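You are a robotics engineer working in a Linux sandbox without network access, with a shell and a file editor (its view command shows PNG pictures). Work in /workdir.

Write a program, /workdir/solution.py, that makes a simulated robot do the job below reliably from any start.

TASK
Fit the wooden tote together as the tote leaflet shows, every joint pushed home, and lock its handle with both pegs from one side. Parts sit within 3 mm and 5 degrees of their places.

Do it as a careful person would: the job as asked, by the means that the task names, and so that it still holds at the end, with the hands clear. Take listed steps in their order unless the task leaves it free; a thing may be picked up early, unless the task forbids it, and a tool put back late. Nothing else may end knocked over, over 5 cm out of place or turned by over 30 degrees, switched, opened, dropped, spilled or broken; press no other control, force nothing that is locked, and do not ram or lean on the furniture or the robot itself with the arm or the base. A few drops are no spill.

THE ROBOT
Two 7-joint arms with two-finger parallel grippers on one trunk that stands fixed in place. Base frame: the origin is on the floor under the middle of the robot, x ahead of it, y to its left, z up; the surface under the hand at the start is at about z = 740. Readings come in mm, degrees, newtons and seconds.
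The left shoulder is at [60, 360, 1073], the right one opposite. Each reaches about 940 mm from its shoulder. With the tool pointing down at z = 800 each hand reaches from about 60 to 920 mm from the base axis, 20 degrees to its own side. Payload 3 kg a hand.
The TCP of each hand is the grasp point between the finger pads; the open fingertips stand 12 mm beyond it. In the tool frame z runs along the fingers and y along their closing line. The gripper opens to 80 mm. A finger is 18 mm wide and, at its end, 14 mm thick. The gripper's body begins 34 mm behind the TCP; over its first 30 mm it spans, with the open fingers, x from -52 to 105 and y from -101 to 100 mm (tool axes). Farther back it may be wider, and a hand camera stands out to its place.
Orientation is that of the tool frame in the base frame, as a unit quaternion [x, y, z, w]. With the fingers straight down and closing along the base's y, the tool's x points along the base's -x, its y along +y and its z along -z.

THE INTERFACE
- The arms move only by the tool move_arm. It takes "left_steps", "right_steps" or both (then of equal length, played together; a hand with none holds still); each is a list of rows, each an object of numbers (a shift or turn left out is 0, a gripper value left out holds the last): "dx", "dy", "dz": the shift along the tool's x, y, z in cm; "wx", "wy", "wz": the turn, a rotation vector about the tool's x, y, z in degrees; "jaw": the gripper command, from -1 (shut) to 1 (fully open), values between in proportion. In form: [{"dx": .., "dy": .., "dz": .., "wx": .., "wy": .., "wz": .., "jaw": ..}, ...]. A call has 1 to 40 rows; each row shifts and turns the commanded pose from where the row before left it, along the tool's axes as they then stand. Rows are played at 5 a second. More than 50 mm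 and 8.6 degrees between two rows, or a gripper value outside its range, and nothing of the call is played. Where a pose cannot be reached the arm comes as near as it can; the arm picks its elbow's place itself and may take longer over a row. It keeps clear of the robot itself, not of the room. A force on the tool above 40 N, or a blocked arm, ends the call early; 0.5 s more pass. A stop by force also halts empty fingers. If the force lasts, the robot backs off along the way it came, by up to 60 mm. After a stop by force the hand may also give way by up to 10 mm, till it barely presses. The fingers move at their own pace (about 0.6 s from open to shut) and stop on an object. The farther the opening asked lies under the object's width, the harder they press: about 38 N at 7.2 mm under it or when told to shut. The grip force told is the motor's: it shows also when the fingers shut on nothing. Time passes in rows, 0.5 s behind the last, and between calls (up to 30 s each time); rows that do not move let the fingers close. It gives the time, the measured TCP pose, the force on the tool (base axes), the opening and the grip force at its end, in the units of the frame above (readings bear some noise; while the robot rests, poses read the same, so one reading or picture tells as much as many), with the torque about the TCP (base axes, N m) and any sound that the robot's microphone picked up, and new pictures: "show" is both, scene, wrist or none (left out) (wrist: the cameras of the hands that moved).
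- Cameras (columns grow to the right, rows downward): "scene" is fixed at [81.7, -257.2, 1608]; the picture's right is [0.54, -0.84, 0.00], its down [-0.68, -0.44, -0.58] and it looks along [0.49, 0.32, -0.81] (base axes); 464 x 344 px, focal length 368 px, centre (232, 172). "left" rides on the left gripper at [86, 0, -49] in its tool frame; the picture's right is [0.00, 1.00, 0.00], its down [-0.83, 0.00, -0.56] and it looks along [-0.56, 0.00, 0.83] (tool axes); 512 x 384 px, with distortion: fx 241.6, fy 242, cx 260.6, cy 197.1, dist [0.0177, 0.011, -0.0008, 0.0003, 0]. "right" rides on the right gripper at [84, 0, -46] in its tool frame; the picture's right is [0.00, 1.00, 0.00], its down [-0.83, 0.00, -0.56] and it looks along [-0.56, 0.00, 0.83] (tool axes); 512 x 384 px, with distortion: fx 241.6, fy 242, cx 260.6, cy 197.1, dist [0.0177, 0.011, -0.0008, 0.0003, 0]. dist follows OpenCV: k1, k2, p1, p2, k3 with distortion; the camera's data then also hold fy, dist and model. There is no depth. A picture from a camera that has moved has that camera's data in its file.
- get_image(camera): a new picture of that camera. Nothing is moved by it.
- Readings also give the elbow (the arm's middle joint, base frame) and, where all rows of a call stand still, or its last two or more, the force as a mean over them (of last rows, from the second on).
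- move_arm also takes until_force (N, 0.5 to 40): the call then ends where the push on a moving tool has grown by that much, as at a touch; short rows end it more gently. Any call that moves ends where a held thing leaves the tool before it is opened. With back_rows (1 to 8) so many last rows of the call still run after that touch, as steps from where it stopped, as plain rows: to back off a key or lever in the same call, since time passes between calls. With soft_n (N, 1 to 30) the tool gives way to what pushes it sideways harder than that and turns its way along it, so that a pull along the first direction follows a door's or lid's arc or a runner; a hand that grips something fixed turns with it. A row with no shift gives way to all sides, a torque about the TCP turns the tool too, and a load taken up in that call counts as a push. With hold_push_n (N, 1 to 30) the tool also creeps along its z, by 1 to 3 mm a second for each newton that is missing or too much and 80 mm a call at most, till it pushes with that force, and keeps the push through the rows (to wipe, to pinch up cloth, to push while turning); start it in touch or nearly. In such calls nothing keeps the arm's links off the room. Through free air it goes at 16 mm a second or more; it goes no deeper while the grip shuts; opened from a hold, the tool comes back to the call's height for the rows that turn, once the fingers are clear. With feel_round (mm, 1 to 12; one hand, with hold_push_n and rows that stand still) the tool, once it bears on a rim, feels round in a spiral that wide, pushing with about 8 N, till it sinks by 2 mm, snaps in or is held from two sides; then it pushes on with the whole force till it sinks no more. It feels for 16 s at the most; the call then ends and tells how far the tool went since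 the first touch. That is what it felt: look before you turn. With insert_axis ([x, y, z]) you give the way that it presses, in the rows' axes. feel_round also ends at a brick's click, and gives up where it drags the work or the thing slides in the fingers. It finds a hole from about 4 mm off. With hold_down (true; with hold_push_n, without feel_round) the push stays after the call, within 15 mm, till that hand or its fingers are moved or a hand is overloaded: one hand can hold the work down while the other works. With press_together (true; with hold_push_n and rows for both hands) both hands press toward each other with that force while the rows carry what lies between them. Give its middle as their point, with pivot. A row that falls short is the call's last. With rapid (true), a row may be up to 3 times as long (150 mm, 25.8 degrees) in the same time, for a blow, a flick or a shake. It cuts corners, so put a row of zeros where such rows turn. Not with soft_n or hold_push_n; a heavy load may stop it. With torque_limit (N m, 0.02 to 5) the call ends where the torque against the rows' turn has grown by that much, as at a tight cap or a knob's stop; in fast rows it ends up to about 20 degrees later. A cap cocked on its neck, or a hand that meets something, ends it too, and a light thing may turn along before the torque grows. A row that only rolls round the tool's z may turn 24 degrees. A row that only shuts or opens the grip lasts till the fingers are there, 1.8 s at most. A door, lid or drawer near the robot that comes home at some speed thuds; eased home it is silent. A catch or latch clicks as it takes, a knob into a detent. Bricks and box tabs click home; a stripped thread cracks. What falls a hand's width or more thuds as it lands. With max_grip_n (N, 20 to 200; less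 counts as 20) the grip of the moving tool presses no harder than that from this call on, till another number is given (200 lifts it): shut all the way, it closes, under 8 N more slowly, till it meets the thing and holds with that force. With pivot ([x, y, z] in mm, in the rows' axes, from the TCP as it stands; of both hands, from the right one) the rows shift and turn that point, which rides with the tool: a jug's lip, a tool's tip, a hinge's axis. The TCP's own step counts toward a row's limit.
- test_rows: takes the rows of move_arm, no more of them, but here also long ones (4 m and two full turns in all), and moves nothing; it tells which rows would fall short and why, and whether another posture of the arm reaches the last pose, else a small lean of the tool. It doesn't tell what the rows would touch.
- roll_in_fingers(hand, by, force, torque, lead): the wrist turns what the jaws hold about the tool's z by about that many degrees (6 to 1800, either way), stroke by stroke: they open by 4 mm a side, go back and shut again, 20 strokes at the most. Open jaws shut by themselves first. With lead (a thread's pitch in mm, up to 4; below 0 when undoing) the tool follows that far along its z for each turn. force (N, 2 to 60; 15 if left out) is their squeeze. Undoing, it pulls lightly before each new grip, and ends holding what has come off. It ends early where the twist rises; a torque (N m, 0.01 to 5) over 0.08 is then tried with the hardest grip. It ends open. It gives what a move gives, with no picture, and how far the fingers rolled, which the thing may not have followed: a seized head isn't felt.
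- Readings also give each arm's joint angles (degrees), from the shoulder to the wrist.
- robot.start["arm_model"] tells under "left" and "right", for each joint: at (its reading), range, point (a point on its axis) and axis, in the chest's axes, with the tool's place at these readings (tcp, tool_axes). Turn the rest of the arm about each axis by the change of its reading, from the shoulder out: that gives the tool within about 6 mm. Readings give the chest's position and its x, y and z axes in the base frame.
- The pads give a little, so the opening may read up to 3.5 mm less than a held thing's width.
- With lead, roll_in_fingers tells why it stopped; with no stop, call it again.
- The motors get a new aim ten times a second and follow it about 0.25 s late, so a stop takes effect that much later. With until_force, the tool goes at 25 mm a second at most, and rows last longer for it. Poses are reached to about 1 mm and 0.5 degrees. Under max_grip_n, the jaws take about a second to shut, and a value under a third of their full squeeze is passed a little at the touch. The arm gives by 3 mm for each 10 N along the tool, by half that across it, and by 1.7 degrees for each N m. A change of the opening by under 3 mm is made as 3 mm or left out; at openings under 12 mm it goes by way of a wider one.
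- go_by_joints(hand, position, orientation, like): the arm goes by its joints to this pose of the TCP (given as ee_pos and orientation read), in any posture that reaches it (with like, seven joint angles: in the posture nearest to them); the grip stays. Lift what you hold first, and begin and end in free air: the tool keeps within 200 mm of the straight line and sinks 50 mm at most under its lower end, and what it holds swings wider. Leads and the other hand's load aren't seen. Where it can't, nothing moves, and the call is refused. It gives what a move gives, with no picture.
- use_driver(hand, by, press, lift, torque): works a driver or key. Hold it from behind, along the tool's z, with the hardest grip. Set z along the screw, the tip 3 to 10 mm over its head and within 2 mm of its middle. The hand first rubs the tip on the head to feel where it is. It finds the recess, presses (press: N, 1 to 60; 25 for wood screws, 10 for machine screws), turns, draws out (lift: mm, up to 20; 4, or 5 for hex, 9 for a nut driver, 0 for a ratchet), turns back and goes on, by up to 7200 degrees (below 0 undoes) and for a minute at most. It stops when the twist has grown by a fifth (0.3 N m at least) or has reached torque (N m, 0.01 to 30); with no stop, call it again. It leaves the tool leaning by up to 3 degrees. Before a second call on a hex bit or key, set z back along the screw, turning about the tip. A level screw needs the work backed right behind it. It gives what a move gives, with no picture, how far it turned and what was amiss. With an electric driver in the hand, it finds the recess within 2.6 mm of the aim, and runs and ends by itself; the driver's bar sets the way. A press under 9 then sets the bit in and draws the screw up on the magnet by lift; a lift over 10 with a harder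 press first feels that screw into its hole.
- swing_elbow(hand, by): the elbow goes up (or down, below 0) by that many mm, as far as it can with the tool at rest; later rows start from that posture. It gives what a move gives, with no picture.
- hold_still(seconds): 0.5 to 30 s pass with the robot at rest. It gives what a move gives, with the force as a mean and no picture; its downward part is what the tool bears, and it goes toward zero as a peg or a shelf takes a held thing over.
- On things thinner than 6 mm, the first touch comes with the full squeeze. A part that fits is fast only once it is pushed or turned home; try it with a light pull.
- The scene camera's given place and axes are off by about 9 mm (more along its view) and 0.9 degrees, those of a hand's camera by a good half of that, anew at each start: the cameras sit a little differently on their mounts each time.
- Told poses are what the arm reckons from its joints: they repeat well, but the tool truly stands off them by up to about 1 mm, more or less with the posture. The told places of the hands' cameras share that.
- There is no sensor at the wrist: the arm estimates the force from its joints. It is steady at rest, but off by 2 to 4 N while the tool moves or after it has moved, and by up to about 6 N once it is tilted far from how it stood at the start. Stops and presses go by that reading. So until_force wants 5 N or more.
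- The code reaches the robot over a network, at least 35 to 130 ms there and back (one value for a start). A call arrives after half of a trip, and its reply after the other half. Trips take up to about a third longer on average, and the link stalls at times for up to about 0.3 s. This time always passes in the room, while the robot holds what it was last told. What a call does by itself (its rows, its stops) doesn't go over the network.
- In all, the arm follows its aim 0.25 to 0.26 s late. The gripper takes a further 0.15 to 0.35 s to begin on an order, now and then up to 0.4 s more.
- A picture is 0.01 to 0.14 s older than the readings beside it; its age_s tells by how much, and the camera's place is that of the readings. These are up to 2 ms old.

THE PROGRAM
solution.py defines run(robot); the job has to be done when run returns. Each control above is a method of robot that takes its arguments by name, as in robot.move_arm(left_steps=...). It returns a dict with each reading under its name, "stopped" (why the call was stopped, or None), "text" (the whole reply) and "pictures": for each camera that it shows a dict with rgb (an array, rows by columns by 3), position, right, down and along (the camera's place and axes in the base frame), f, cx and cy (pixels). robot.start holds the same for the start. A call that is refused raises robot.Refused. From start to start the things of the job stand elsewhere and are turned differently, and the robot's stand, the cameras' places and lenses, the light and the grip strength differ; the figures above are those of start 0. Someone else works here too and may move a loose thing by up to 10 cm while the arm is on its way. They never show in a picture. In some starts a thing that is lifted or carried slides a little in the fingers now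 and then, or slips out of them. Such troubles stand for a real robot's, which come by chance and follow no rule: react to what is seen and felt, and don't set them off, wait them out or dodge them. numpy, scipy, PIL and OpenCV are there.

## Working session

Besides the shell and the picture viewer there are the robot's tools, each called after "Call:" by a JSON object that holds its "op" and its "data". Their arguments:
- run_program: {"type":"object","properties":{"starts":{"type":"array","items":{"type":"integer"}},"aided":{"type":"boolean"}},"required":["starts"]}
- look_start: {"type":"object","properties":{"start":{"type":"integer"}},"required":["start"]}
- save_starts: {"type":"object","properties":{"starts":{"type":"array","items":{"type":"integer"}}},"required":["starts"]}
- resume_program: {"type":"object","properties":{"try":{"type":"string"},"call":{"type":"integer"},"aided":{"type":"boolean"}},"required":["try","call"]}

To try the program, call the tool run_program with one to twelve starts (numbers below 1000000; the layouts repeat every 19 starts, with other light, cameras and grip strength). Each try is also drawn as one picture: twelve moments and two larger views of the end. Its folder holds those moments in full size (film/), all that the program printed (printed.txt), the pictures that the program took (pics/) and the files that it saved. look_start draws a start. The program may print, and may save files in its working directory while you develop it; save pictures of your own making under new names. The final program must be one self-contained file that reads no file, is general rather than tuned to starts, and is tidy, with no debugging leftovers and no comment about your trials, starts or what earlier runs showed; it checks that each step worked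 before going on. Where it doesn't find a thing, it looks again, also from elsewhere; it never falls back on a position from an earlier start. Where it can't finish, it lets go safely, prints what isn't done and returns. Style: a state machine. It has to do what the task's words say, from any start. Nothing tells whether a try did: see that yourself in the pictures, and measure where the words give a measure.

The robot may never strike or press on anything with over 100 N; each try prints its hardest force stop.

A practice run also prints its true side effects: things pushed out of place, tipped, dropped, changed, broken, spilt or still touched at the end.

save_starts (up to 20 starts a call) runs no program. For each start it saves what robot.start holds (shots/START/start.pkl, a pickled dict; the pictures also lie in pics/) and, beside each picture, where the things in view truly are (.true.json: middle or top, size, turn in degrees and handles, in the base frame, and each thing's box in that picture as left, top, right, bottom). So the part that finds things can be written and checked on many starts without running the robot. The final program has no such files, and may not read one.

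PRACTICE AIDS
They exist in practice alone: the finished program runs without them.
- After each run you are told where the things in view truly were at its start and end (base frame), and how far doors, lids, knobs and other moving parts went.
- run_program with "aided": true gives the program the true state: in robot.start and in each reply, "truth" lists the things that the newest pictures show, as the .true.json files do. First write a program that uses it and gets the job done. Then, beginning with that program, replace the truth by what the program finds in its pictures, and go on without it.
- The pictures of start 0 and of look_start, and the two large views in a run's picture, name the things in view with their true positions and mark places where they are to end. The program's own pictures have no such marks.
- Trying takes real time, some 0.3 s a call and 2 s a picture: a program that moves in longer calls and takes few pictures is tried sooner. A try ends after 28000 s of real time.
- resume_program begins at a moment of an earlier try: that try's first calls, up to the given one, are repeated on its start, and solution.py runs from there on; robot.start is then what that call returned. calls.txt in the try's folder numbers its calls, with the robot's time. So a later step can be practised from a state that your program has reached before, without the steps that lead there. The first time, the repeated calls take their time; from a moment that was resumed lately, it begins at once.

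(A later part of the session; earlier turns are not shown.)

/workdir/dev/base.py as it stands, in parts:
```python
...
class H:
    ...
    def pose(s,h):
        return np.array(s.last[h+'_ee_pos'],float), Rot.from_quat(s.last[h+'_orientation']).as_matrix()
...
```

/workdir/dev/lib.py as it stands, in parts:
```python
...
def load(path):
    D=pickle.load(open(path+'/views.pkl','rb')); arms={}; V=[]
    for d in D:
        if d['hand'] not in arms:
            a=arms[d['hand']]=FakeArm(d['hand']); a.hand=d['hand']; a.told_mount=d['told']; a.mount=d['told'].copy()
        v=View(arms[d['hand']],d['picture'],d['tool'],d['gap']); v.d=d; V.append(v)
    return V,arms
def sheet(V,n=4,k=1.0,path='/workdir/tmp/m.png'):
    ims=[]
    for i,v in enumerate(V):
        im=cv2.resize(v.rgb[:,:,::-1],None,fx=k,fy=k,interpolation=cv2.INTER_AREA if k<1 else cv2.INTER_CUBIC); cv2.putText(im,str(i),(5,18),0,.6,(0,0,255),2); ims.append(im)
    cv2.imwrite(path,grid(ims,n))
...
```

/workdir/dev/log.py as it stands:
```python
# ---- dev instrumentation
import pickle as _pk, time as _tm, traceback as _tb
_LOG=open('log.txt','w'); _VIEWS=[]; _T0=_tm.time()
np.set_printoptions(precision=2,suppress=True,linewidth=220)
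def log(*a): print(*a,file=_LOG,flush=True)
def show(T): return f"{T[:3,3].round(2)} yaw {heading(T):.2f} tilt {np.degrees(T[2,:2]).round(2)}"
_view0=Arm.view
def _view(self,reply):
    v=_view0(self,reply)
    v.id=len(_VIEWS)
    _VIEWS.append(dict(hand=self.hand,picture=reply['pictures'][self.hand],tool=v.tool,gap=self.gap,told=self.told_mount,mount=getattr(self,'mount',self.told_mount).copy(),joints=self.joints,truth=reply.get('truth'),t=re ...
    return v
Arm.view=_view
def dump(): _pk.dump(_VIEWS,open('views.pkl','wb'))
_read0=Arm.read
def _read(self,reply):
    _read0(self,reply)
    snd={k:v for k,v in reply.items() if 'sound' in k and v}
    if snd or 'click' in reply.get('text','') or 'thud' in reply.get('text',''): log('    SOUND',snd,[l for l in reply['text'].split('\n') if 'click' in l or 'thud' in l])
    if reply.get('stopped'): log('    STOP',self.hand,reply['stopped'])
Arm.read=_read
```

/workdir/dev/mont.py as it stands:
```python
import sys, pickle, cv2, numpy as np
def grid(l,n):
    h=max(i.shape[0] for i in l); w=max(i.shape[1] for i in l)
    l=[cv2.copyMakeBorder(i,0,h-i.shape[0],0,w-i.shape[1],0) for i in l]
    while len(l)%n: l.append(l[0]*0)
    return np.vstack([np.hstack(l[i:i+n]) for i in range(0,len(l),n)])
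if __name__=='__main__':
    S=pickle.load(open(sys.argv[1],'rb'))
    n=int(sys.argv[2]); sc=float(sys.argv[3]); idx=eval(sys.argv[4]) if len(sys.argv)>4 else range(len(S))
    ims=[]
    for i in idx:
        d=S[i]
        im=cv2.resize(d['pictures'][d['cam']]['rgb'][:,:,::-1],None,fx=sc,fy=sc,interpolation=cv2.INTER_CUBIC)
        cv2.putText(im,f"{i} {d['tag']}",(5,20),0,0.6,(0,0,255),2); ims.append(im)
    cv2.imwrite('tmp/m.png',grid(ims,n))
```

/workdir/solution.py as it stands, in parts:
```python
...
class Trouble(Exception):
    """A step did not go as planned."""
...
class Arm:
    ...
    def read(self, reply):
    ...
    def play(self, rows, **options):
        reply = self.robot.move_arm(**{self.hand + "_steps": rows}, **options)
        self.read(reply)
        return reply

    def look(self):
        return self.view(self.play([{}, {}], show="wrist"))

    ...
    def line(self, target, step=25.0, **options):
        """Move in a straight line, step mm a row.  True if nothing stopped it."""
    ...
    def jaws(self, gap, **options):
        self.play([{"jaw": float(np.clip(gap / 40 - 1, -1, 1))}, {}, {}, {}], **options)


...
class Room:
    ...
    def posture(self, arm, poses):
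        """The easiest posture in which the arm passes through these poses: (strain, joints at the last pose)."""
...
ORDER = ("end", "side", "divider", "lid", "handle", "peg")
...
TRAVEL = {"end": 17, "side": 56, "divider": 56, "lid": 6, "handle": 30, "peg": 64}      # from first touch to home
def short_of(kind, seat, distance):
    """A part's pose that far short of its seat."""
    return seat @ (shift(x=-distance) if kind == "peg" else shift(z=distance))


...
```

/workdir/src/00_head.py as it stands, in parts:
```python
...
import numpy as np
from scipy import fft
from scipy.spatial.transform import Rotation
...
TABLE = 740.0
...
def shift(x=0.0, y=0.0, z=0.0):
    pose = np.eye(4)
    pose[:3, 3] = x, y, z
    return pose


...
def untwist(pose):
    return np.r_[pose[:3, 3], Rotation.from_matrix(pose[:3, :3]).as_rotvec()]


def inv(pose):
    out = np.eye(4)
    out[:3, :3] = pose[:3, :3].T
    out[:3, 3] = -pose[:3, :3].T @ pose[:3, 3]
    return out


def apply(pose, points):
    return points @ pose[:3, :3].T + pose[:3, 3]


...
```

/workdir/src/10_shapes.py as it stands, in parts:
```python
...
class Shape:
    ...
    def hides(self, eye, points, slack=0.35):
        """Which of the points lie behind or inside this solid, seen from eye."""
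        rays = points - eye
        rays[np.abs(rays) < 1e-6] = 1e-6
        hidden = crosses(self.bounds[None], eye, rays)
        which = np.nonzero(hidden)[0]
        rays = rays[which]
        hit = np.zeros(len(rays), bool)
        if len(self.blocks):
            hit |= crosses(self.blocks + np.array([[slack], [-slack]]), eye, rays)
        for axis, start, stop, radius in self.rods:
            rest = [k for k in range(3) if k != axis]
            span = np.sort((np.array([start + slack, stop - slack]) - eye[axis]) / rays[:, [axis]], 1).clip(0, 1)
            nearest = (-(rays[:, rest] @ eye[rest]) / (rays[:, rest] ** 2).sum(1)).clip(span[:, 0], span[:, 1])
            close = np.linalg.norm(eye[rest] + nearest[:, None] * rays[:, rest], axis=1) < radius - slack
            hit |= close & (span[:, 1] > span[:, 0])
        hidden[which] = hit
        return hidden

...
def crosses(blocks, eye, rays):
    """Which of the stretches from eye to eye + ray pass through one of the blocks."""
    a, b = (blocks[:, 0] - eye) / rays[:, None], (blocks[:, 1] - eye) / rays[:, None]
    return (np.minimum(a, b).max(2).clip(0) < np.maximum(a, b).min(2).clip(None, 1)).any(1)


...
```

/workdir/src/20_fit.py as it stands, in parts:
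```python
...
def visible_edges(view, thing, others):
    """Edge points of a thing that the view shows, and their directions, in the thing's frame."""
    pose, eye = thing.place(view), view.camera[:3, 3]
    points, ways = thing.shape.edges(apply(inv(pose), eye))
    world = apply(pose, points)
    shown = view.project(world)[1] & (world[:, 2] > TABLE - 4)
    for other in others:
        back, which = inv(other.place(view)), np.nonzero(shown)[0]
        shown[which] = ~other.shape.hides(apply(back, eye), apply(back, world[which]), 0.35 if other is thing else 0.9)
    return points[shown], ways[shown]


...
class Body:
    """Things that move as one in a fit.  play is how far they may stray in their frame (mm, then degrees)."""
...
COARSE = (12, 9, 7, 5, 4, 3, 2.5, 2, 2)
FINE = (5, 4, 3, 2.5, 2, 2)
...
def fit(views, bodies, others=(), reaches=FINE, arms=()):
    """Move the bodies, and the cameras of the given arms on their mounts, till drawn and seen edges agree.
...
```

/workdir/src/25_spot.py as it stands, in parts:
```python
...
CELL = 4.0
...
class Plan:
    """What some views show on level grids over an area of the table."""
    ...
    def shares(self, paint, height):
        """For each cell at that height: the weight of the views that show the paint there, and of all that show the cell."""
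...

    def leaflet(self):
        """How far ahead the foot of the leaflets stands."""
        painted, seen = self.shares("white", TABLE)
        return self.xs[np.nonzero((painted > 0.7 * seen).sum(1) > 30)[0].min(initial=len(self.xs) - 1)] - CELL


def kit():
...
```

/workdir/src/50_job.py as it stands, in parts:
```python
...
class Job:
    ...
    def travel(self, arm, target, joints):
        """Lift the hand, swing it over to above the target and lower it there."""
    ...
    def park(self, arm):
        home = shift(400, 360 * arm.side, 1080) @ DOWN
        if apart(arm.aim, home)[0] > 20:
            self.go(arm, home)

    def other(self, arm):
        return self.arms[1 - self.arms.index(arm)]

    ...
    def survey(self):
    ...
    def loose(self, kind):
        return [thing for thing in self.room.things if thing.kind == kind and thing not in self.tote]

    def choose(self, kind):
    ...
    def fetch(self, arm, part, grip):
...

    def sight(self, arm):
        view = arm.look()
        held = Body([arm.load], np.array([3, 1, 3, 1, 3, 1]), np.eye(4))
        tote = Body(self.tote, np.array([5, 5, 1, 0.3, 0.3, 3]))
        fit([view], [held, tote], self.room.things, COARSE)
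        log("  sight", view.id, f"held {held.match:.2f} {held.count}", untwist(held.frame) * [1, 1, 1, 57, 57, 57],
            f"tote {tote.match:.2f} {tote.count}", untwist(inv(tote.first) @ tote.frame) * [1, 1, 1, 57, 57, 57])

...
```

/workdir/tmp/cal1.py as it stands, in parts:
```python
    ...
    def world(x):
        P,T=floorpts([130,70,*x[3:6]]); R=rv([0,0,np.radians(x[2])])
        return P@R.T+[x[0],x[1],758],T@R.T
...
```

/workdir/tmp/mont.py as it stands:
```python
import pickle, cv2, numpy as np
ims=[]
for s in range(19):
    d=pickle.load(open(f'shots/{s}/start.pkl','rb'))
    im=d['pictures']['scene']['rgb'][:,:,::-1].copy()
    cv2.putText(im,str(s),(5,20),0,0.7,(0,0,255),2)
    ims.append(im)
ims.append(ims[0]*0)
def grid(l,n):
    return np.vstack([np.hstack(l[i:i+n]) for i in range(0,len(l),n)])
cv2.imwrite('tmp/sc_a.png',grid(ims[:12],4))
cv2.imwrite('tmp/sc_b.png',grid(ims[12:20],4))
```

```bash
cd /workdir && cut -c1-170 runs/009_start0/log.txt | head -130
```

```text
survey [np.float64(0.94), np.float64(0.89), np.float64(0.94), np.float64(0.88), np.float64(0.84), np.float64(0.93)] [array([ 0.51, -2.12,  3.53]), array([  6.34,  -3.36, 
wall 652.0 848.0
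choose end left 0.0 ((0, 0, 113), -90, 0, 0, 0)
  see end 8 0.87 297 [ 0.75 -0.35 -0.45  0.01  0.11 -0.11]
  see end 9 0.85 452 [ 0.01  0.05  0.19 -0.    0.09 -0.07]
  down None [0.8 0.6 2.9] [ 0.11 -0.61  0.16 -0.2  -0.02 -0.23]
  gap 59.9 [1.1 0.8 2.9]
  in hand 10 0.77 85 [-1.11  0.51  0.16 -0.11 -1.38 -0.47] [0.46 0.07 0.35 0.4  0.87 0.52]
  lift None [ 1.9  0.2 -1. ] 59.9
  in hand 11 0.91 279 [ 1.11  0.1  -0.44  0.32  1.23  0.53] [0.18 0.05 0.13 0.05 0.12 0.1 ]
  sight 12 held 0.93 279 [ 0.2   0.   -0.07  0.02 -0.09 -0.04] tote 0.90 117 [-0.01 -0.06 -0.61 -0.03 -0.01  0.05]
  sight 13 held 0.94 279 [ 0.02 -0.01 -0.01 -0.01 -0.    0.03] tote 0.98 65 [ 2.24  0.36 -0.    0.02 -0.02 -0.05]
  miss [ 2.6   0.21 -0.18 -0.17  0.02  0.32]
  sight 14 held 0.94 279 [-0.   -0.    0.01 -0.01 -0.    0.  ] tote 1.00 64 [ 2.38 -0.23  0.12  0.   -0.01  0.01]
  miss [ 2.32 -0.24  0.37 -0.17  0.02 -0.18]
  sight 15 held 0.94 279 [-0.05  0.    0.01  0.    0.05 -0.  ] tote 1.00 64 [ 2.56  0.13 -0.2  -0.   -0.01 -0.04]
  miss [ 2.28  0.33 -0.   -0.17  0.09 -0.21]
    d 14 true 17.3 [-2.1  1.8  8.4]  
    d 10 true 17.3 [-2.5  2.7 17.3]  
    d 7 true 17.3 [-3.   4.  23.6]  
    d 5 true 17.0 [-2.7  4.6 27.4]  
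  sight 16 held 0.94 279 [-0.12  0.   -0.12  0.1  -0.58  0.06] tote 0.98 66 [-0.58  0.06  0.06 -0.01 -0.02  0.07]
  up None
  seated 17 0.14 [-1.64 -5.61  2.82  0.7   0.48 -0.48] [0.41 0.62 1.19 0.75 0.38 0.57]
choose end left 0.3 ((0, 0, 113), 90, -15, 0, 0)
  see end 18 0.86 327 [ 0.44  0.27 -0.23  0.   -0.12 -0.14]
  see end 19 0.87 653 [ 0.04 -0.17  0.11 -0.01  0.01  0.03]
  down None [-0.3  0.3  2.9] [-0.52 -0.55  0.05 -0.1  -0.27 -0.07]
  gap 59.9 [-0.4  0.5  3. ]
  in hand 20 0.86 274 [ 0.63  0.54 -0.11 -0.16  0.19  0.13] [0.17 0.05 0.12 0.05 0.12 0.1 ]
  lift None [ 0.2 -1.   1.6] 59.9
  in hand 21 0.88 282 [-0.05  0.01  0.01  0.01  0.01 -0.01] [0.18 0.05 0.13 0.05 0.12 0.1 ]
  sight 22 held 0.91 283 [ 0.15  0.03 -0.02  0.   -0.04 -0.05] tote 0.64 274 [ 0.05  0.68 -0.19 -0.11  0.11 -0.32]
  sight 23 held 0.90 282 [-0.08  0.01  0.05  0.01  0.08 -0.01] tote 0.72 230 [-0.19  0.03  0.92 -0.23 -0.33 -0.03]
  miss [-1.36 -0.96  1.06 -0.25  0.42  0.36]
  sight 24 held 0.91 282 [ 0.01 -0.    0.01 -0.01 -0.01  0.  ] tote 0.64 231 [-0.05 -0.31  0.29 -0.16 -0.22 -0.08]
  miss [-0.61 -0.35  0.14  0.03  0.53  0.19]
  sight 25 held 0.91 282 [ 0.01 -0.01 -0.02 -0.01 -0.01 -0.  ] tote 0.70 229 [-0.16  0.01 -0.51 -0.14  0.16 -0.14]
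  miss [ 0.95 -0.45 -0.46 -0.14 -0.5  -0.26]
    d 14 true 14.0 [-0.7 -1.1  1. ]  
    d 10 true 10.3 [-1.6 -1.   1.2]  
    d 7 true 7.1 [-0.4 -1.1  1.6]  
    d 5 true 4.9 [ 0.2 -1.   1.1]  
    d 3 true 3.1 [ 0.4 -1.3  1.5]  
    d 2 true 1.8 [-1.  -0.9  1.1]  
    d 1 true 1.2 [-1.1 -0.9  1.5]  
    d 0 true 1.0 [-1.7  0.3  4.4]  
    d -1 true 0.8 [-2.5  0.7  6.5]  
    d -2 true 0.7 [-2.2  1.8  8.4]  
    d -4 true 0.6 [-2.9  2.6 10.8]  
    d -6 true 0.6 [-4.1  3.8 14.8]  
    d -8 true 0.5 [-4.8  4.3 18.9]  
  sight 26 held 0.87 263 [ 0.05 -0.   -0.07  0.01 -0.11 -0.02] tote 0.79 160 [-0.18  0.24  1.03  0.07 -0.43 -0.12]
  up None
  seated 27 0.88 [ 0.43 -0.13  0.46 -0.69  0.41 -0.62] [0.12 0.15 0.2  0.13 0.07 0.12]
choose side right 1.5 ((0, 0, 42), 0, 0, 0, 0)
  see side 28 0.98 257 [-1.44  0.47  0.27  0.31  0.05 -0.12]
  see side 29 0.98 502 [-0.08  0.09 -0.16  0.05 -0.01  0.  ]
  down None [ 1.3 -1.7  2.3] [-0.03 -0.28 -0.54  0.13 -0.28 -0.06]
  gap 11.8 [ 1.5 -1.8  2.3]
  in hand 30 0.97 107 [ 0.71  0.41 -0.05 -0.03 -0.12 -0.13] [0.4  0.11 0.56 0.12 0.47 0.1 ]
  lift None [ 1.4 -1.1 -0.8] 11.8
  in hand 31 0.86 112 [-0.42 -0.15  0.65 -0.04  0.28  0.1 ] [0.4  0.08 0.24 0.12 0.18 0.07]
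  sight 32 held 0.95 103 [ 0.13 -0.18 -0.02  0.19  0.02  0.07] tote 0.69 267 [ 0.31 -0.18  0.69  0.3   0.55  0.23]
  sight 33 held 0.93 103 [-0.07 -0.    0.02  0.01 -0.    0.  ] tote 0.67 234 [-0.33  0.03 -0.06 -0.04 -0.16 -0.09]
  miss [ 0.9  -0.06 -0.56 -0.12 -0.07  0.25]
  sight 34 held 0.93 103 [ 0.   -0.    0.01 -0.01  0.    0.  ] tote 0.67 232 [-0.26  0.06 -0.04 -0.02 -0.09  0.04]
  miss [-0.02  0.45 -0.17  0.51  0.2   0.3 ]
  sight 35 held 0.95 103 [-0.02  0.03  0.    0.01  0.01 -0.03] tote 0.69 231 [-0.1   0.08  0.05 -0.14 -0.06  0.1 ]
  miss [ 0.13  0.72  0.41  0.07 -0.22 -0.14]
    d 53 true 52.7 [ 0.3 -1.4 -0.2]  
    d 46 true 45.4 [-0.1 -1.4  0. ]  
    d 40 true 39.8 [-0.4 -0.8  0. ]  
    d 28 true 27.7 [ 1.4 -0.5 -0.6]  
    d 22 true 21.4 [ 0.5  0.4 -0.4]  
    d 16 true 16.4 [0.6 0.  0.7]  
    d 10 true 16.0 [ 0.3 -1.8 10.6]  
    d 7 true 15.4 [ 0.5 -2.4 14.2]  
    d 5 true 14.9 [ 1.  -2.  15.9]  
    d 3 true 13.8 [ 1.9 -3.7 18.1]  
    d 2 true 13.5 [ 2.7 -3.3 18.3]  
    d 1 true 13.3 [ 2.1 -3.5 19. ]  
    d 0 true 13.0 [ 1.6 -4.  20.6]  
    d -1 true 13.0 [ 2.9 -3.4 22. ]  
    d -2 true 12.9 [ 2.3 -4.  23.7]  
    d -4 true 12.7 [ 0.4 -4.1 26.9]  
  sight 36 held 0.63 98 [ 8.34 -0.08 -1.77  0.12  1.42 -0.05] tote 0.71 128 [-2.13 -0.27 -0.18  0.31  0.43 -0.03]
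  up None
  seated 37 0.66 [-4.61  1.22  4.93  1.73  0.11  0.03] [1.41 0.15 1.58 0.19 0.55 0.06]
choose side right 1.0 ((0, 0, 42), 0, 0, 0, 0)
  see side 38 0.99 257 [-1.13  0.16 -0.18  0.15 -0.09 -0.1 ]
  see side 39 0.98 502 [ 0.1   0.09 -0.33  0.05  0.01  0.03]
  down None [ 0.3 -0.6  1.1] [ 0.04 -0.38 -0.1   0.22 -0.08 -0.02]
  gap 11.8 [ 0.1 -0.5  0.9]
  in hand 40 0.97 99 [ 0.48  0.2  -0.28  0.04 -0.09 -0.01] [0.4  0.09 0.61 0.11 0.49 0.08]
  lift None [ 1.  -0.9 -0.6] 11.8
  in hand 41 0.95 99 [-0.2  -0.1   0.29  0.08  0.12  0.03] [0.41 0.11 0.65 0.12 0.5  0.09]
  sight 42 held 0.93 98 [ 0.17 -0.04  0.04  0.01  0.06  0.01] tote 0.31 356 [ 0.46  0.47  0.8  -0.19 -0.14  0.01]
  sight 43 held 0.95 99 [-0.06  0.03  0.01  0.03 -0.02 -0.03] tote 0.25 304 [ 1.45  0.87  1.17 -0.16 -0.12  0.26]
  miss [-1.26  0.6   1.24  0.43 -0.33  0.09]
  sight 44 held 0.92 99 [ 0.06  0.02 -0.06 -0.02 -0.   -0.01] tote 0.32 310 [ 0.3  -0.31  0.12 -0.32 -0.03  0.01]
  miss [0.22 0.39 0.32 0.03 0.17 0.06]
    d 53 true 53.8 [1.1 0.9 0.5]  
    d 46 true 46.5 [0.3 0.8 0.5]  
    d 40 true 40.6 [0.4 0.9 0.9]  
    d 28 true 32.5 [-2.8 -1.5  8.1]  
    d 22 true 22.6 [0.5 2.3 0.1]  
    d 16 true 20.8 [-0.2  1.1  7.7]  
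    d 10 true 20.8 [-4.1 -2.2 19.1]  
    d 7 true 20.9 [-4.9 -3.  24.1]  
    d 5 true 20.8 [-3.8 -2.7 26.2]  
  sight 45 held 0.95 97 [-3.02  0.06 -0.75  0.04 -3.09 -0.05] tote 0.25 218 [-1.36  0.82 -0.71  0.04 -0.26 -0.84]
  up None
  seated 46 0.88 [-6.5   0.39 16.26 -0.31 -4.21 -0.02] [1.04 0.12 1.23 0.15 0.8  0.05]
choose divider left 5.9 ((26, 0, 49), 0, 45, 0, 0)
  see divider 47 1.00 88 [ 0.22  0.45 -0.03  0.08  0.    0.02]
  see divider 48 1.00 158 [-0.17  0.02  0.24  0.1   0.08 -0.05]
  down None [2.3 3.6 1.8] [ 0.47 -1.03 -0.41  0.12 -0.29  0.23]
  gap 11.6 [2.3 3.6 1.8]
  in hand 49 0.98 51 [-0.42  0.4   0.57  0.02  0.42  0.04] [1.37 0.17 1.07 0.69 1.41 0.7 ]
  lift None [2.7 2.2 1. ] 11.6
  in hand 50 1.00 51 [-0.38 -0.03  0.39 -0.04  0.35  0.03] [1.39 0.17 1.14 0.7  1.41 0.69]
  sight 51 held 1.00 52 [-0.08  0.15  0.07  0.08  0.08 -0.07] tote 0.34 729 [-1.58 -1.11  1.07 -0.21  0.01  0.25]
  sight 52 held 1.00 51 [-0.13  0.01 -0.32 -0.    0.17 -0.01] tote 0.35 643 [ 1.08 -1.56  1.92 -0.19 -0.82 -0.7 ]
  miss [-2.49 -0.19  0.19 -0.44 -0.03 -0.85]
  sight 53 held 0.98 51 [ 0.07  0.02 -0.11  0.01 -0.07 -0.01] tote 0.46 654 [ 0.   -0.37  0.98  0.4  -0.39 -0.48]
  miss [-2.11 -0.15 -0.58  0.3   0.02 -0.77]
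  sight 54 held 1.00 52 [-0.11 -0.03  0.34 -0.02  0.08  0.01] tote 0.43 650 [-0.65 -0.66  1.7   0.54 -0.34 -0.46]
  miss [-3.23 -1.62  0.67  0.41  0.98 -0.58]
    d 53 true 53.4 [-0.2  0.8  6.1]  
```

View /workdir/runs/009_start0/film.png

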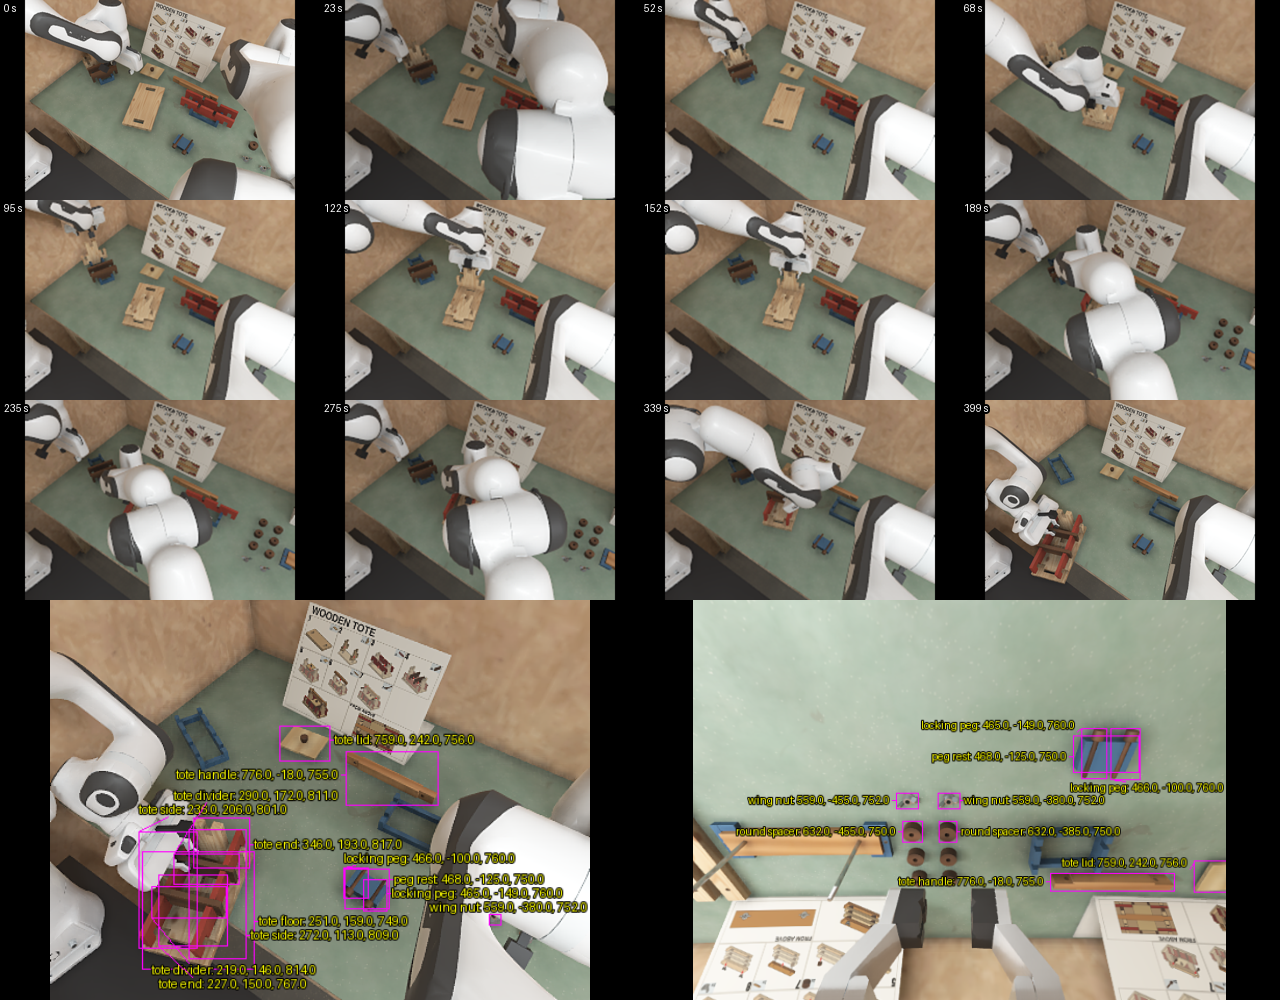

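```bash
cd /workdir && cut -c1-170 runs/009_start0/log.txt | sed -n '131,200p' | grep -v "    d " | tail -32; cd dev; python -c "
from lib import *
V,_=load('../runs/009_start0')
sheet([V[i] for i in (9,11,12,13,16,26,29,33,36,48,52,54)],4,0.9)
"
```

```text
  sight 55 held 1.00 51 [ 0.12 -0.23 -0.52 -0.27 -1.12  0.23] tote 0.45 487 [-0.08  0.24 -0.28  0.4   0.16  0.08]
  up None
  seated 56 0.96 [-3.24 -1.89 22.88 -1.59 -1.   -0.67] [1.04 0.17 1.84 0.22 1.62 0.09]
choose divider left 4.4 ((26, 0, 49), 0, 45, 0, 0)
  see divider 57 1.00 86 [ 0.05  0.4   0.1   0.02 -0.01 -0.05]
  see divider 58 1.00 156 [-0.1   0.06  0.12  0.04  0.02  0.02]
  down None [0.6 0.5 2.7] [ 0.34  0.09 -0.19 -0.04  0.06 -0.12]
  gap 11.6 [0.3 0.5 2.8]
  in hand 59 1.00 51 [-0.6   0.49  0.86  0.05  0.24  0.03] [1.34 0.16 1.08 0.69 1.37 0.7 ]
  lift None [2.7 1.1 0.9] 11.6
  in hand 60 0.98 52 [ 0.21  0.17 -0.46  0.12 -0.15 -0.1 ] [1.32 0.15 1.1  0.7  1.33 0.69]
  sight 61 held 0.92 52 [-0.23  0.01 -0.46  0.05  0.23 -0.09] tote 0.44 476 [ 2.01  0.12  1.83 -0.38 -0.1   0.62]
  sight 62 held 0.94 52 [-0.13 -0.04  0.58 -0.03  0.03  0.03] tote 0.27 496 [ 1.04 -0.71  0.23  0.05 -0.6   0.34]
  miss [ 4.08  0.1  -7.2  -0.09  0.16  0.52]
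  sight 63 held 0.96 52 [-0.16 -0.01  0.13 -0.02  0.17  0.  ] tote 0.27 659 [-0.15 -0.   -0.02 -0.05  0.08  0.03]
  miss [  3.91   2.98 -16.1    0.06  -0.28   0.04]
  sight 64 held 0.96 23 [ 0.39  0.05 -0.4  -0.11  0.52  0.12] tote 0.21 318 [ 0.1   0.82  0.02  0.02  0.05 -0.02]
  miss [ -9.78  42.52 -30.2    0.1    1.36   0.5 ]
  sight 65 held 0.96 53 [ 2.84 -0.   -3.15  0.13  4.79 -0.14] tote 0.24 179 [-0.47 -0.14 -0.08  0.08  0.16  0.  ]
  up None
  seated 66 0.16 [-7.21e+16 -1.42e+17  1.81e+14 -2.19e-02  4.57e-03 -5.45e-02] [1.32 0.84 4.   1.62 1.92 0.95]
Traceback (most recent call last):
  File "solution.py", line 953, in run
    arm,part,grip,seat=J.choose(kind); J.fetch(arm,part,grip); tool=J.bring(arm,grip,seat)
                       ~~~~~~~~^^^^^^
  File "solution.py", line 865, in choose
    _, part, (cost, arm, grip, seat) = best
             ^^^^^^^^^^^^^^^^^^^^^^^
TypeError: cannot unpack non-iterable NoneType object
```

View /workdir/tmp/m.png

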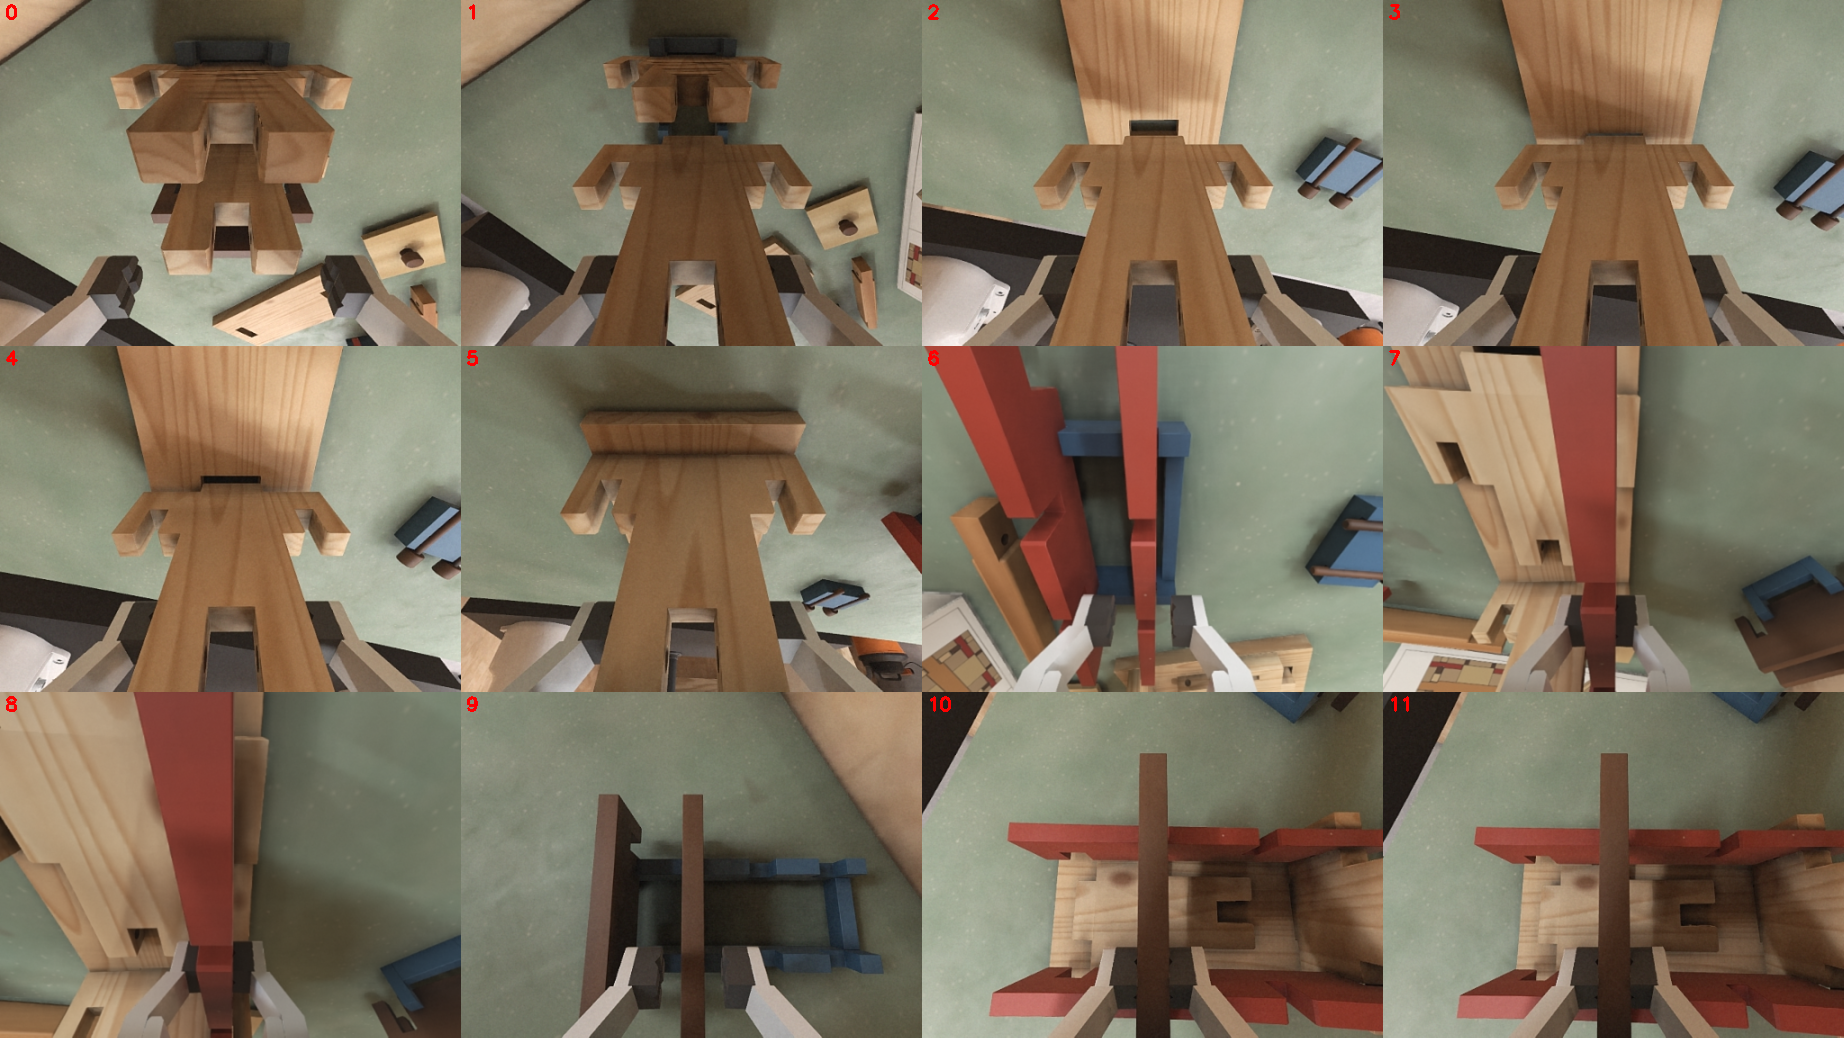

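```bash
cd /workdir && python - <<'E'
def sub(p,a,b):
    s=open(p).read(); assert a in s,(p,a); open(p,'w').write(s.replace(a,b))
sub('src/00_head.py','''def inv(pose):
    out = np.eye(4)
    out[:3, :3] = pose[:3, :3].T
    out[:3, 3] = -pose[:3, :3].T @ pose[:3, 3]
    return out
''','''inv = np.linalg.inv
''')
sub('src/20_fit.py','''        shown[which] = ~other.shape.hides(apply(back, eye), apply(back, world[which]), 0.35 if other is thing else 0.9)''',
'''        slack = 0.35 if other is thing else -3 if other.holder and not thing.holder else 0.9
        shown[which] = ~other.shape.hides(apply(back, eye), apply(back, world[which]), slack)''')
sub('src/10_shapes.py','hidden = crosses(self.bounds[None], eye, rays)','hidden = crosses(self.bounds[None] + np.array([[slack], [-slack]]), eye, rays)')
s=open('src/50_job.py').read(); a=s.index('    def sight(')
s=s[:a]+'''    def sight(self, arm, views):
        views.append(arm.look())
        held = Body([arm.load], np.array([3, 1, 3, 1, 3, 1]), np.eye(4))
        tote = Body(self.tote, np.array([5, 5, 1, 0.3, 0.3, 3]))
        fit(views, [held, tote], self.room.things, COARSE if len(views) == 1 else FINE)
        log("  sight", views[-1].id, f"held {held.match:.2f} {held.count}", untwist(held.frame) * [1, 1, 1, 57, 57, 57],
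            f"tote {tote.match:.2f} {tote.count}", untwist(inv(tote.first) @ tote.frame) * [1, 1, 1, 57, 57, 57])

    def bring(self, arm, grip, seat):
        part, kind = arm.load, arm.load.kind

        def tool(distance, up=0):
            return shift(z=up) @ short_of(kind, self.tote[0].pose @ seat, distance) @ inv(part.pose)

        _, joints = self.room.posture(arm, [tool(0), tool(TRAVEL[kind], 40)])
        self.travel(arm, tool(TRAVEL[kind] + 5, 50), joints)
        views = []
        self.sight(arm, views)
        arm.line(tool(TRAVEL[kind] + 15), 10)
        self.sight(arm, views)
        last = 15
        for d in (9, 5, 2.5):
            miss = untwist(inv(tool(TRAVEL[kind] + last) @ part.pose) @ arm.pose @ part.pose) * [1, 1, 1, 57, 57, 57]
            log("  miss", miss)
            arm.line(tool(TRAVEL[kind] + d) @ inv(arm.pose) @ arm.aim, 10)
            last = d
        return tool
'''
open('src/50_job.py','w').write(s)
E
cat > dev/e6.py <<'E'
def run(robot):
    try:
        J=Job(robot); J.survey()
        for kind in ORDER:
            while J.loose(kind):
                arm,part,grip,seat=J.choose(kind); J.fetch(arm,part,grip); tool=J.bring(arm,grip,seat)
                bias=inv(arm.pose)@arm.aim; goal=J.tote[0].pose@seat
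                def gap(): 
                    d=(inv(goal)@arm.pose@part.pose)[:3,3]; return -d[0] if kind=='peg' else d[2]
                arm.play([{},{},{}]); f0=arm.force.copy(); T=TRAVEL[kind]
                ds=[d for d in (T-3,T-10,40,28,22,16,10,5,3,1,-1,-4,-8,-12) if d<=T-3 and d>=(grip.short or -13)]
                for d in sorted(set(ds),reverse=True):
                    arm.line(tool(d)@bias,4); st=arm.stopped; r=arm.play([{},{},{}])
                    log(f'    d {d} true {gap():.1f}',(arm.force-f0).round(),(inv(goal)@arm.pose@part.pose)[:3,3].round(1),st or '', '')
                    if st or np.linalg.norm(arm.force-f0)>(25 if kind!='peg' else 10): break
                if len(J.tote)==1: log(r['text'], list(r))
                if gap()>grip.short+3: arm.look(); raise Trouble('stuck')
                arm.line(arm.pose@shift(z=-0.5),4)
                arm.jaws(grip.width+8); part.pose,part.holder,arm.load=goal,None,None; J.tote.append(part)
                arm.line(shift(z=70)@arm.aim,15)
                v=arm.look(); b=Body([part],np.array([2,2,5,2,2,2])); t=Body(J.tote[:-1],np.array([5,5,1,.3,.3,3])); fit([v],[b,t],J.room.things,COARSE)
                log('  seated',v.id,round(b.match,2),untwist(inv(J.tote[0].pose@seat)@part.pose)*[1,1,1,57,57,57],b.doubt*[1,1,1,57,57,57]); part.pose=J.tote[0].pose@seat
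        for a in J.arms: J.park(a)
    except Exception: log(_tb.format_exc())
    dump()
E
cat src/*.py dev/log.py dev/e6.py > solution.py && python -c "import ast;ast.parse(open('solution.py').read())"
```

```text
(no output)
```

Call:
{"op": "run_program", "data": {"starts": [0]}}

```text
start 0: the program ran to its end; ended at 30 s after 22 calls; force stops 0; side effects: none; picture: runs/010_start0/film.png
truly, at the start (base frame, mm): tote floor middle [545.0, 138.0, 749.0], turned -162.0 degrees; tote end middle [641.0, 558.0, 819.0], turned -26.0 degrees; tote side middle [651.0, -138.0, 788.0], turned -87.0 degrees; tote divider middle [595.0, 465.0, 788.0], turned -26.0 degrees; locking peg middle [466.0, -100.0, 760.0], turned 88.0 degrees; tote end middle [618.0, 511.0, 819.0], turned -26.0 degrees; tote side middle [703.0, -136.0, 788.0], turned -87.0 degrees; tote divider middle [572.0, 420.0, 788.0], turned -26.0 degrees; locking peg middle [465.0, -149.0, 760.0], turned 88.0 degrees; tote lid middle [759.0, 242.0, 756.0], turned 6.0 degrees; tote handle middle [776.0, -18.0, 755.0], turned 90.0 degrees; wing nut middle [559.0, -380.0, 752.0], turned 110.0 degrees; round spacer middle [632.0, -385.0, 750.0], turned 90.0 degrees; round spacer middle [702.0, -385.0, 750.0], turned 90.0 degrees; short board stand middle [677.0, -137.0, 758.0], turned 3.0 degrees; wing nut middle [559.0, -455.0, 752.0], turned 110.0 degrees
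truly, at the end (base frame, mm): tote floor middle [545.0, 138.0, 749.0], turned -162.0 degrees; tote end middle [641.0, 558.0, 819.0], turned -26.0 degrees; tote side middle [651.0, -138.0, 788.0], turned -87.0 degrees; tote divider middle [595.0, 465.0, 788.0], turned -26.0 degrees; locking peg middle [466.0, -100.0, 760.0], turned 88.0 degrees; tote end middle [618.0, 511.0, 819.0], turned -26.0 degrees; tote side middle [703.0, -136.0, 788.0], turned -87.0 degrees; tote divider middle [572.0, 420.0, 788.0], turned -26.0 degrees; locking peg middle [465.0, -149.0, 760.0], turned 88.0 degrees; tote lid middle [759.0, 242.0, 756.0], turned 6.0 degrees; tote handle middle [776.0, -18.0, 755.0], turned 90.0 degrees; peg rest middle [468.0, -125.0, 750.0], turned -92.0 degrees; short board stand middle [677.0, -137.0, 758.0], turned 3.0 degrees; wing nut middle [559.0, -380.0, 752.0], turned 110.0 degrees; long board stand middle [607.0, 489.0, 758.0], turned -116.0 degrees; round spacer middle [632.0, -385.0, 750.0], turned 90.0 degrees
```

```bash
cd /workdir && grep -v "see \|down \|  gap\|lift\|in hand" runs/010_start0/log.txt | cut -c1-150 | head -190
```

```text
survey [np.float64(0.93), np.float64(0.9), np.float64(0.94), np.float64(0.88), np.float64(0.84), np.float64(0.93)] [array([ 0.4 , -1.92,  3.66]), arra
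wall 652.0 292.0
Traceback (most recent call last):
  File "solution.py", line 951, in run
    arm,part,grip,seat=J.choose(kind); J.fetch(arm,part,grip); tool=J.bring(arm,grip,seat)
                       ~~~~~~~~^^^^^^
  File "solution.py", line 862, in choose
    _, part, (cost, arm, grip, seat) = best
             ^^^^^^^^^^^^^^^^^^^^^^^
TypeError: cannot unpack non-iterable NoneType object
```

```bash
cd /workdir && cat > dev/ed.py <<'E'
def sub(p,a,b):
    p='/workdir/'+p; s=open(p).read(); assert s.count(a)==1,(p,a,s.count(a)); open(p,'w').write(s.replace(a,b))
def between(p,a,b,new):
    p='/workdir/'+p; s=open(p).read(); i=s.index(a); j=s.index(b,i) if b else len(s); open(p,'w').write(s[:i]+new+s[j:])
E
cd dev && python - <<'E'
from ed import *
between('src/25_spot.py','    def leaflet(','\n\ndef kit','''    def leaflet(self):
        """How far ahead the foot of the leaflets stands."""
        painted, seen = self.shares("white", TABLE)
        white = ndimage.binary_opening(painted > 0.7 * seen, np.ones((3, 8))) & (self.xs[:, None] > 650)
        return self.xs[np.nonzero(white.sum(1) > 25)[0].min(initial=len(self.xs) - 1)] - CELL
''')
sub('src/00_head.py','from scipy import fft','from scipy import fft, ndimage')
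E
python -c "
from lib import *
R=pickle.load(open('../tmp/scenes.pkl','rb'))
for r in list(R)+['../runs/010_start0']:
    V,A=load(r)
    if r in R:
        for h in A: A[h].mount=R[r]['mounts'][h]
    print(r[-7:],Plan(V).leaflet(),R[r]['things'][-1][1][0,3].round() if r in R else '',end=' | ')
"; cd ..; cat src/*.py dev/log.py dev/e6.py > solution.py
```

```text
_start1 852.0 852.0 | start11 860.0 858.0 | start16 900.0 900.0 | _start0 852.0 851.0 | start11 860.0 857.0 | start13 848.0 846.0 | start15 904.0 904.0 | start17 848.0 846.0 | start18 848.0 847.0 | _start2 848.0 848.0 | _start3 856.0 853.0 | _start5 904.0 903.0 | _start7 848.0 845.0 | _start8 896.0 893.0 | _start9 852.0 852.0 | _start0 852.0  | 
```

Call:
{"op": "run_program", "data": {"starts": [0]}}

```text
start 0: the program ran to its end; ended at 81 s after 56 calls; force stops 0; side effects: tote end2 is still touched; picture: runs/011_start0/film.png
truly, at the start (base frame, mm): tote floor middle [545.0, 138.0, 749.0], turned -162.0 degrees; tote end middle [641.0, 558.0, 819.0], turned -26.0 degrees; tote side middle [651.0, -138.0, 788.0], turned -87.0 degrees; tote divider middle [595.0, 465.0, 788.0], turned -26.0 degrees; locking peg middle [466.0, -100.0, 760.0], turned 88.0 degrees; tote end middle [618.0, 511.0, 819.0], turned -26.0 degrees; tote side middle [703.0, -136.0, 788.0], turned -87.0 degrees; tote divider middle [572.0, 420.0, 788.0], turned -26.0 degrees; locking peg middle [465.0, -149.0, 760.0], turned 88.0 degrees; tote lid middle [759.0, 242.0, 756.0], turned 6.0 degrees; tote handle middle [776.0, -18.0, 755.0], turned 90.0 degrees; wing nut middle [559.0, -380.0, 752.0], turned 110.0 degrees; round spacer middle [632.0, -385.0, 750.0], turned 90.0 degrees; round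 spacer middle [702.0, -385.0, 750.0], turned 90.0 degrees; short board stand middle [677.0, -137.0, 758.0], turned 3.0 degrees; wing nut middle [559.0, -455.0, 752.0], turned 110.0 degrees
truly, at the end (base frame, mm): tote floor middle [545.0, 138.0, 749.0], turned -162.0 degrees; tote end middle [641.0, 558.0, 819.0], turned -26.0 degrees; tote side middle [651.0, -138.0, 788.0], turned -87.0 degrees; locking peg middle [466.0, -100.0, 760.0], turned 88.0 degrees; tote end middle [452.0, 106.0, 834.0], turned 109.0 degrees; tote side middle [703.0, -136.0, 788.0], turned -87.0 degrees; locking peg middle [465.0, -149.0, 760.0], turned 88.0 degrees; tote lid middle [759.0, 242.0, 756.0], turned 6.0 degrees; tote handle middle [776.0, -18.0, 755.0], turned 90.0 degrees; peg rest middle [468.0, -125.0, 750.0], turned -92.0 degrees; short board stand middle [677.0, -137.0, 758.0], turned 3.0 degrees; wing nut middle [559.0, -380.0, 752.0], turned 110.0 degrees; wing nut middle [559.0, -455.0, 752.0], turned 110.0 degrees; round spacer middle [632.0, -385.0, 750.0], turned 90.0 degrees; round spacer middle [632.0, -455.0, 750.0], turned 90.0 degrees; long board stand middle [607.0, 489.0, 758.0], turned -116.0 degrees
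```

```bash
cd /workdir && grep -v "see \|down \|  gap\|lift\|in hand" runs/011_start0/log.txt | cut -c1-150 | head -230
```

```text
survey [np.float64(0.95), np.float64(0.9), np.float64(0.95), np.float64(0.87), np.float64(0.85), np.float64(0.93)] [array([ 0.26, -1.91,  3.53]), arra
wall 652.0 852.0
choose end left 0.0 ((0, 0, 113), 90, 0, 0, 0)
  sight 12 held 0.89 279 [ 0.16  0.04  0.11  0.03 -0.14 -0.05] tote 0.95 114 [-0.44 -0.05 -0.36 -0.02  0.    0.01]
  sight 13 held 0.89 558 [ 0.    0.   -0.01 -0.    0.01 -0.  ] tote 0.97 177 [ 0.   -0.03 -0.13 -0.04  0.03 -0.01]
  miss [ 0.99 -0.82  0.76 -0.27 -0.33 -0.14]
  miss [-0.2  -0.11  0.16  0.15  0.3  -0.09]
  miss [-0.67  1.   -0.64  0.15  0.3  -0.2 ]
    d 14 true 17.0 [1. 2. 7.] [-0.  -0.7 17. ]  
    d 10 true 17.0 [-1.  2. 15.] [-0.1 -0.9 17. ]  
    d 7 true 16.9 [-3.  3. 23.] [-0.5 -1.1 16.9]  
    d 5 true 16.9 [-3.  3. 27.] [-1.  -1.2 16.9]  
time_s: 79.6
left_ee_pos: [450.6, 105.8, 888.1]
left_orientation: [0.986, 0.164, 0.005, 0.001]
left_force: [-1.3, 3.0, 29.5]
left_mean force: [-1.54, 3.04, 29.47]
left_ft_torque: [0.2, 0.36, 0.07]
left_finger_gap: 59.8
left_gripper_force: 37.5
left_joint angles: [30.5, 4.8, 2.5, 144.3, -1.0, 30.5, -127.3]
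left_elbow: [151.9, 302.1, 1381.1]
right_ee_pos: [400.1, -359.8, 1079.8]
right_orientation: [0.001, 1.0, 0.002, -0.002]
right_force: [1.8, -0.7, 0.6]
right_mean force: [1.87, -0.68, 0.58]
right_ft_torque: [0.1, 0.24, 0.11]
right_finger_gap: 79.9
right_gripper_force: 0.0
right_joint angles: [0.0, -38.1, -0.1, 152.8, 0.2, 65.5, 0.0]
right_elbow: [-70.1, -360.1, 1373.1]
left joints allow a turn about the tool's z of: [80.0, -250.0]
chest position: [-0.6, 0.0, 1073.0]
chest axes: [[1.0, 0.0, 0.0005], [0.0, 1.0, 0.0], [-0.0005, 0.0, 1.0]] ['stopped', 'text', 'time_s', 'left_ee_pos', 'left_orientation', 'left_force', 
Traceback (most recent call last):
  File "solution.py", line 963, in run
    if gap()>grip.short+3: arm.look(); raise Trouble('stuck')
                                       ^^^^^^^^^^^^^^^^^^^^^^
<run_path>.Trouble: stuck
```

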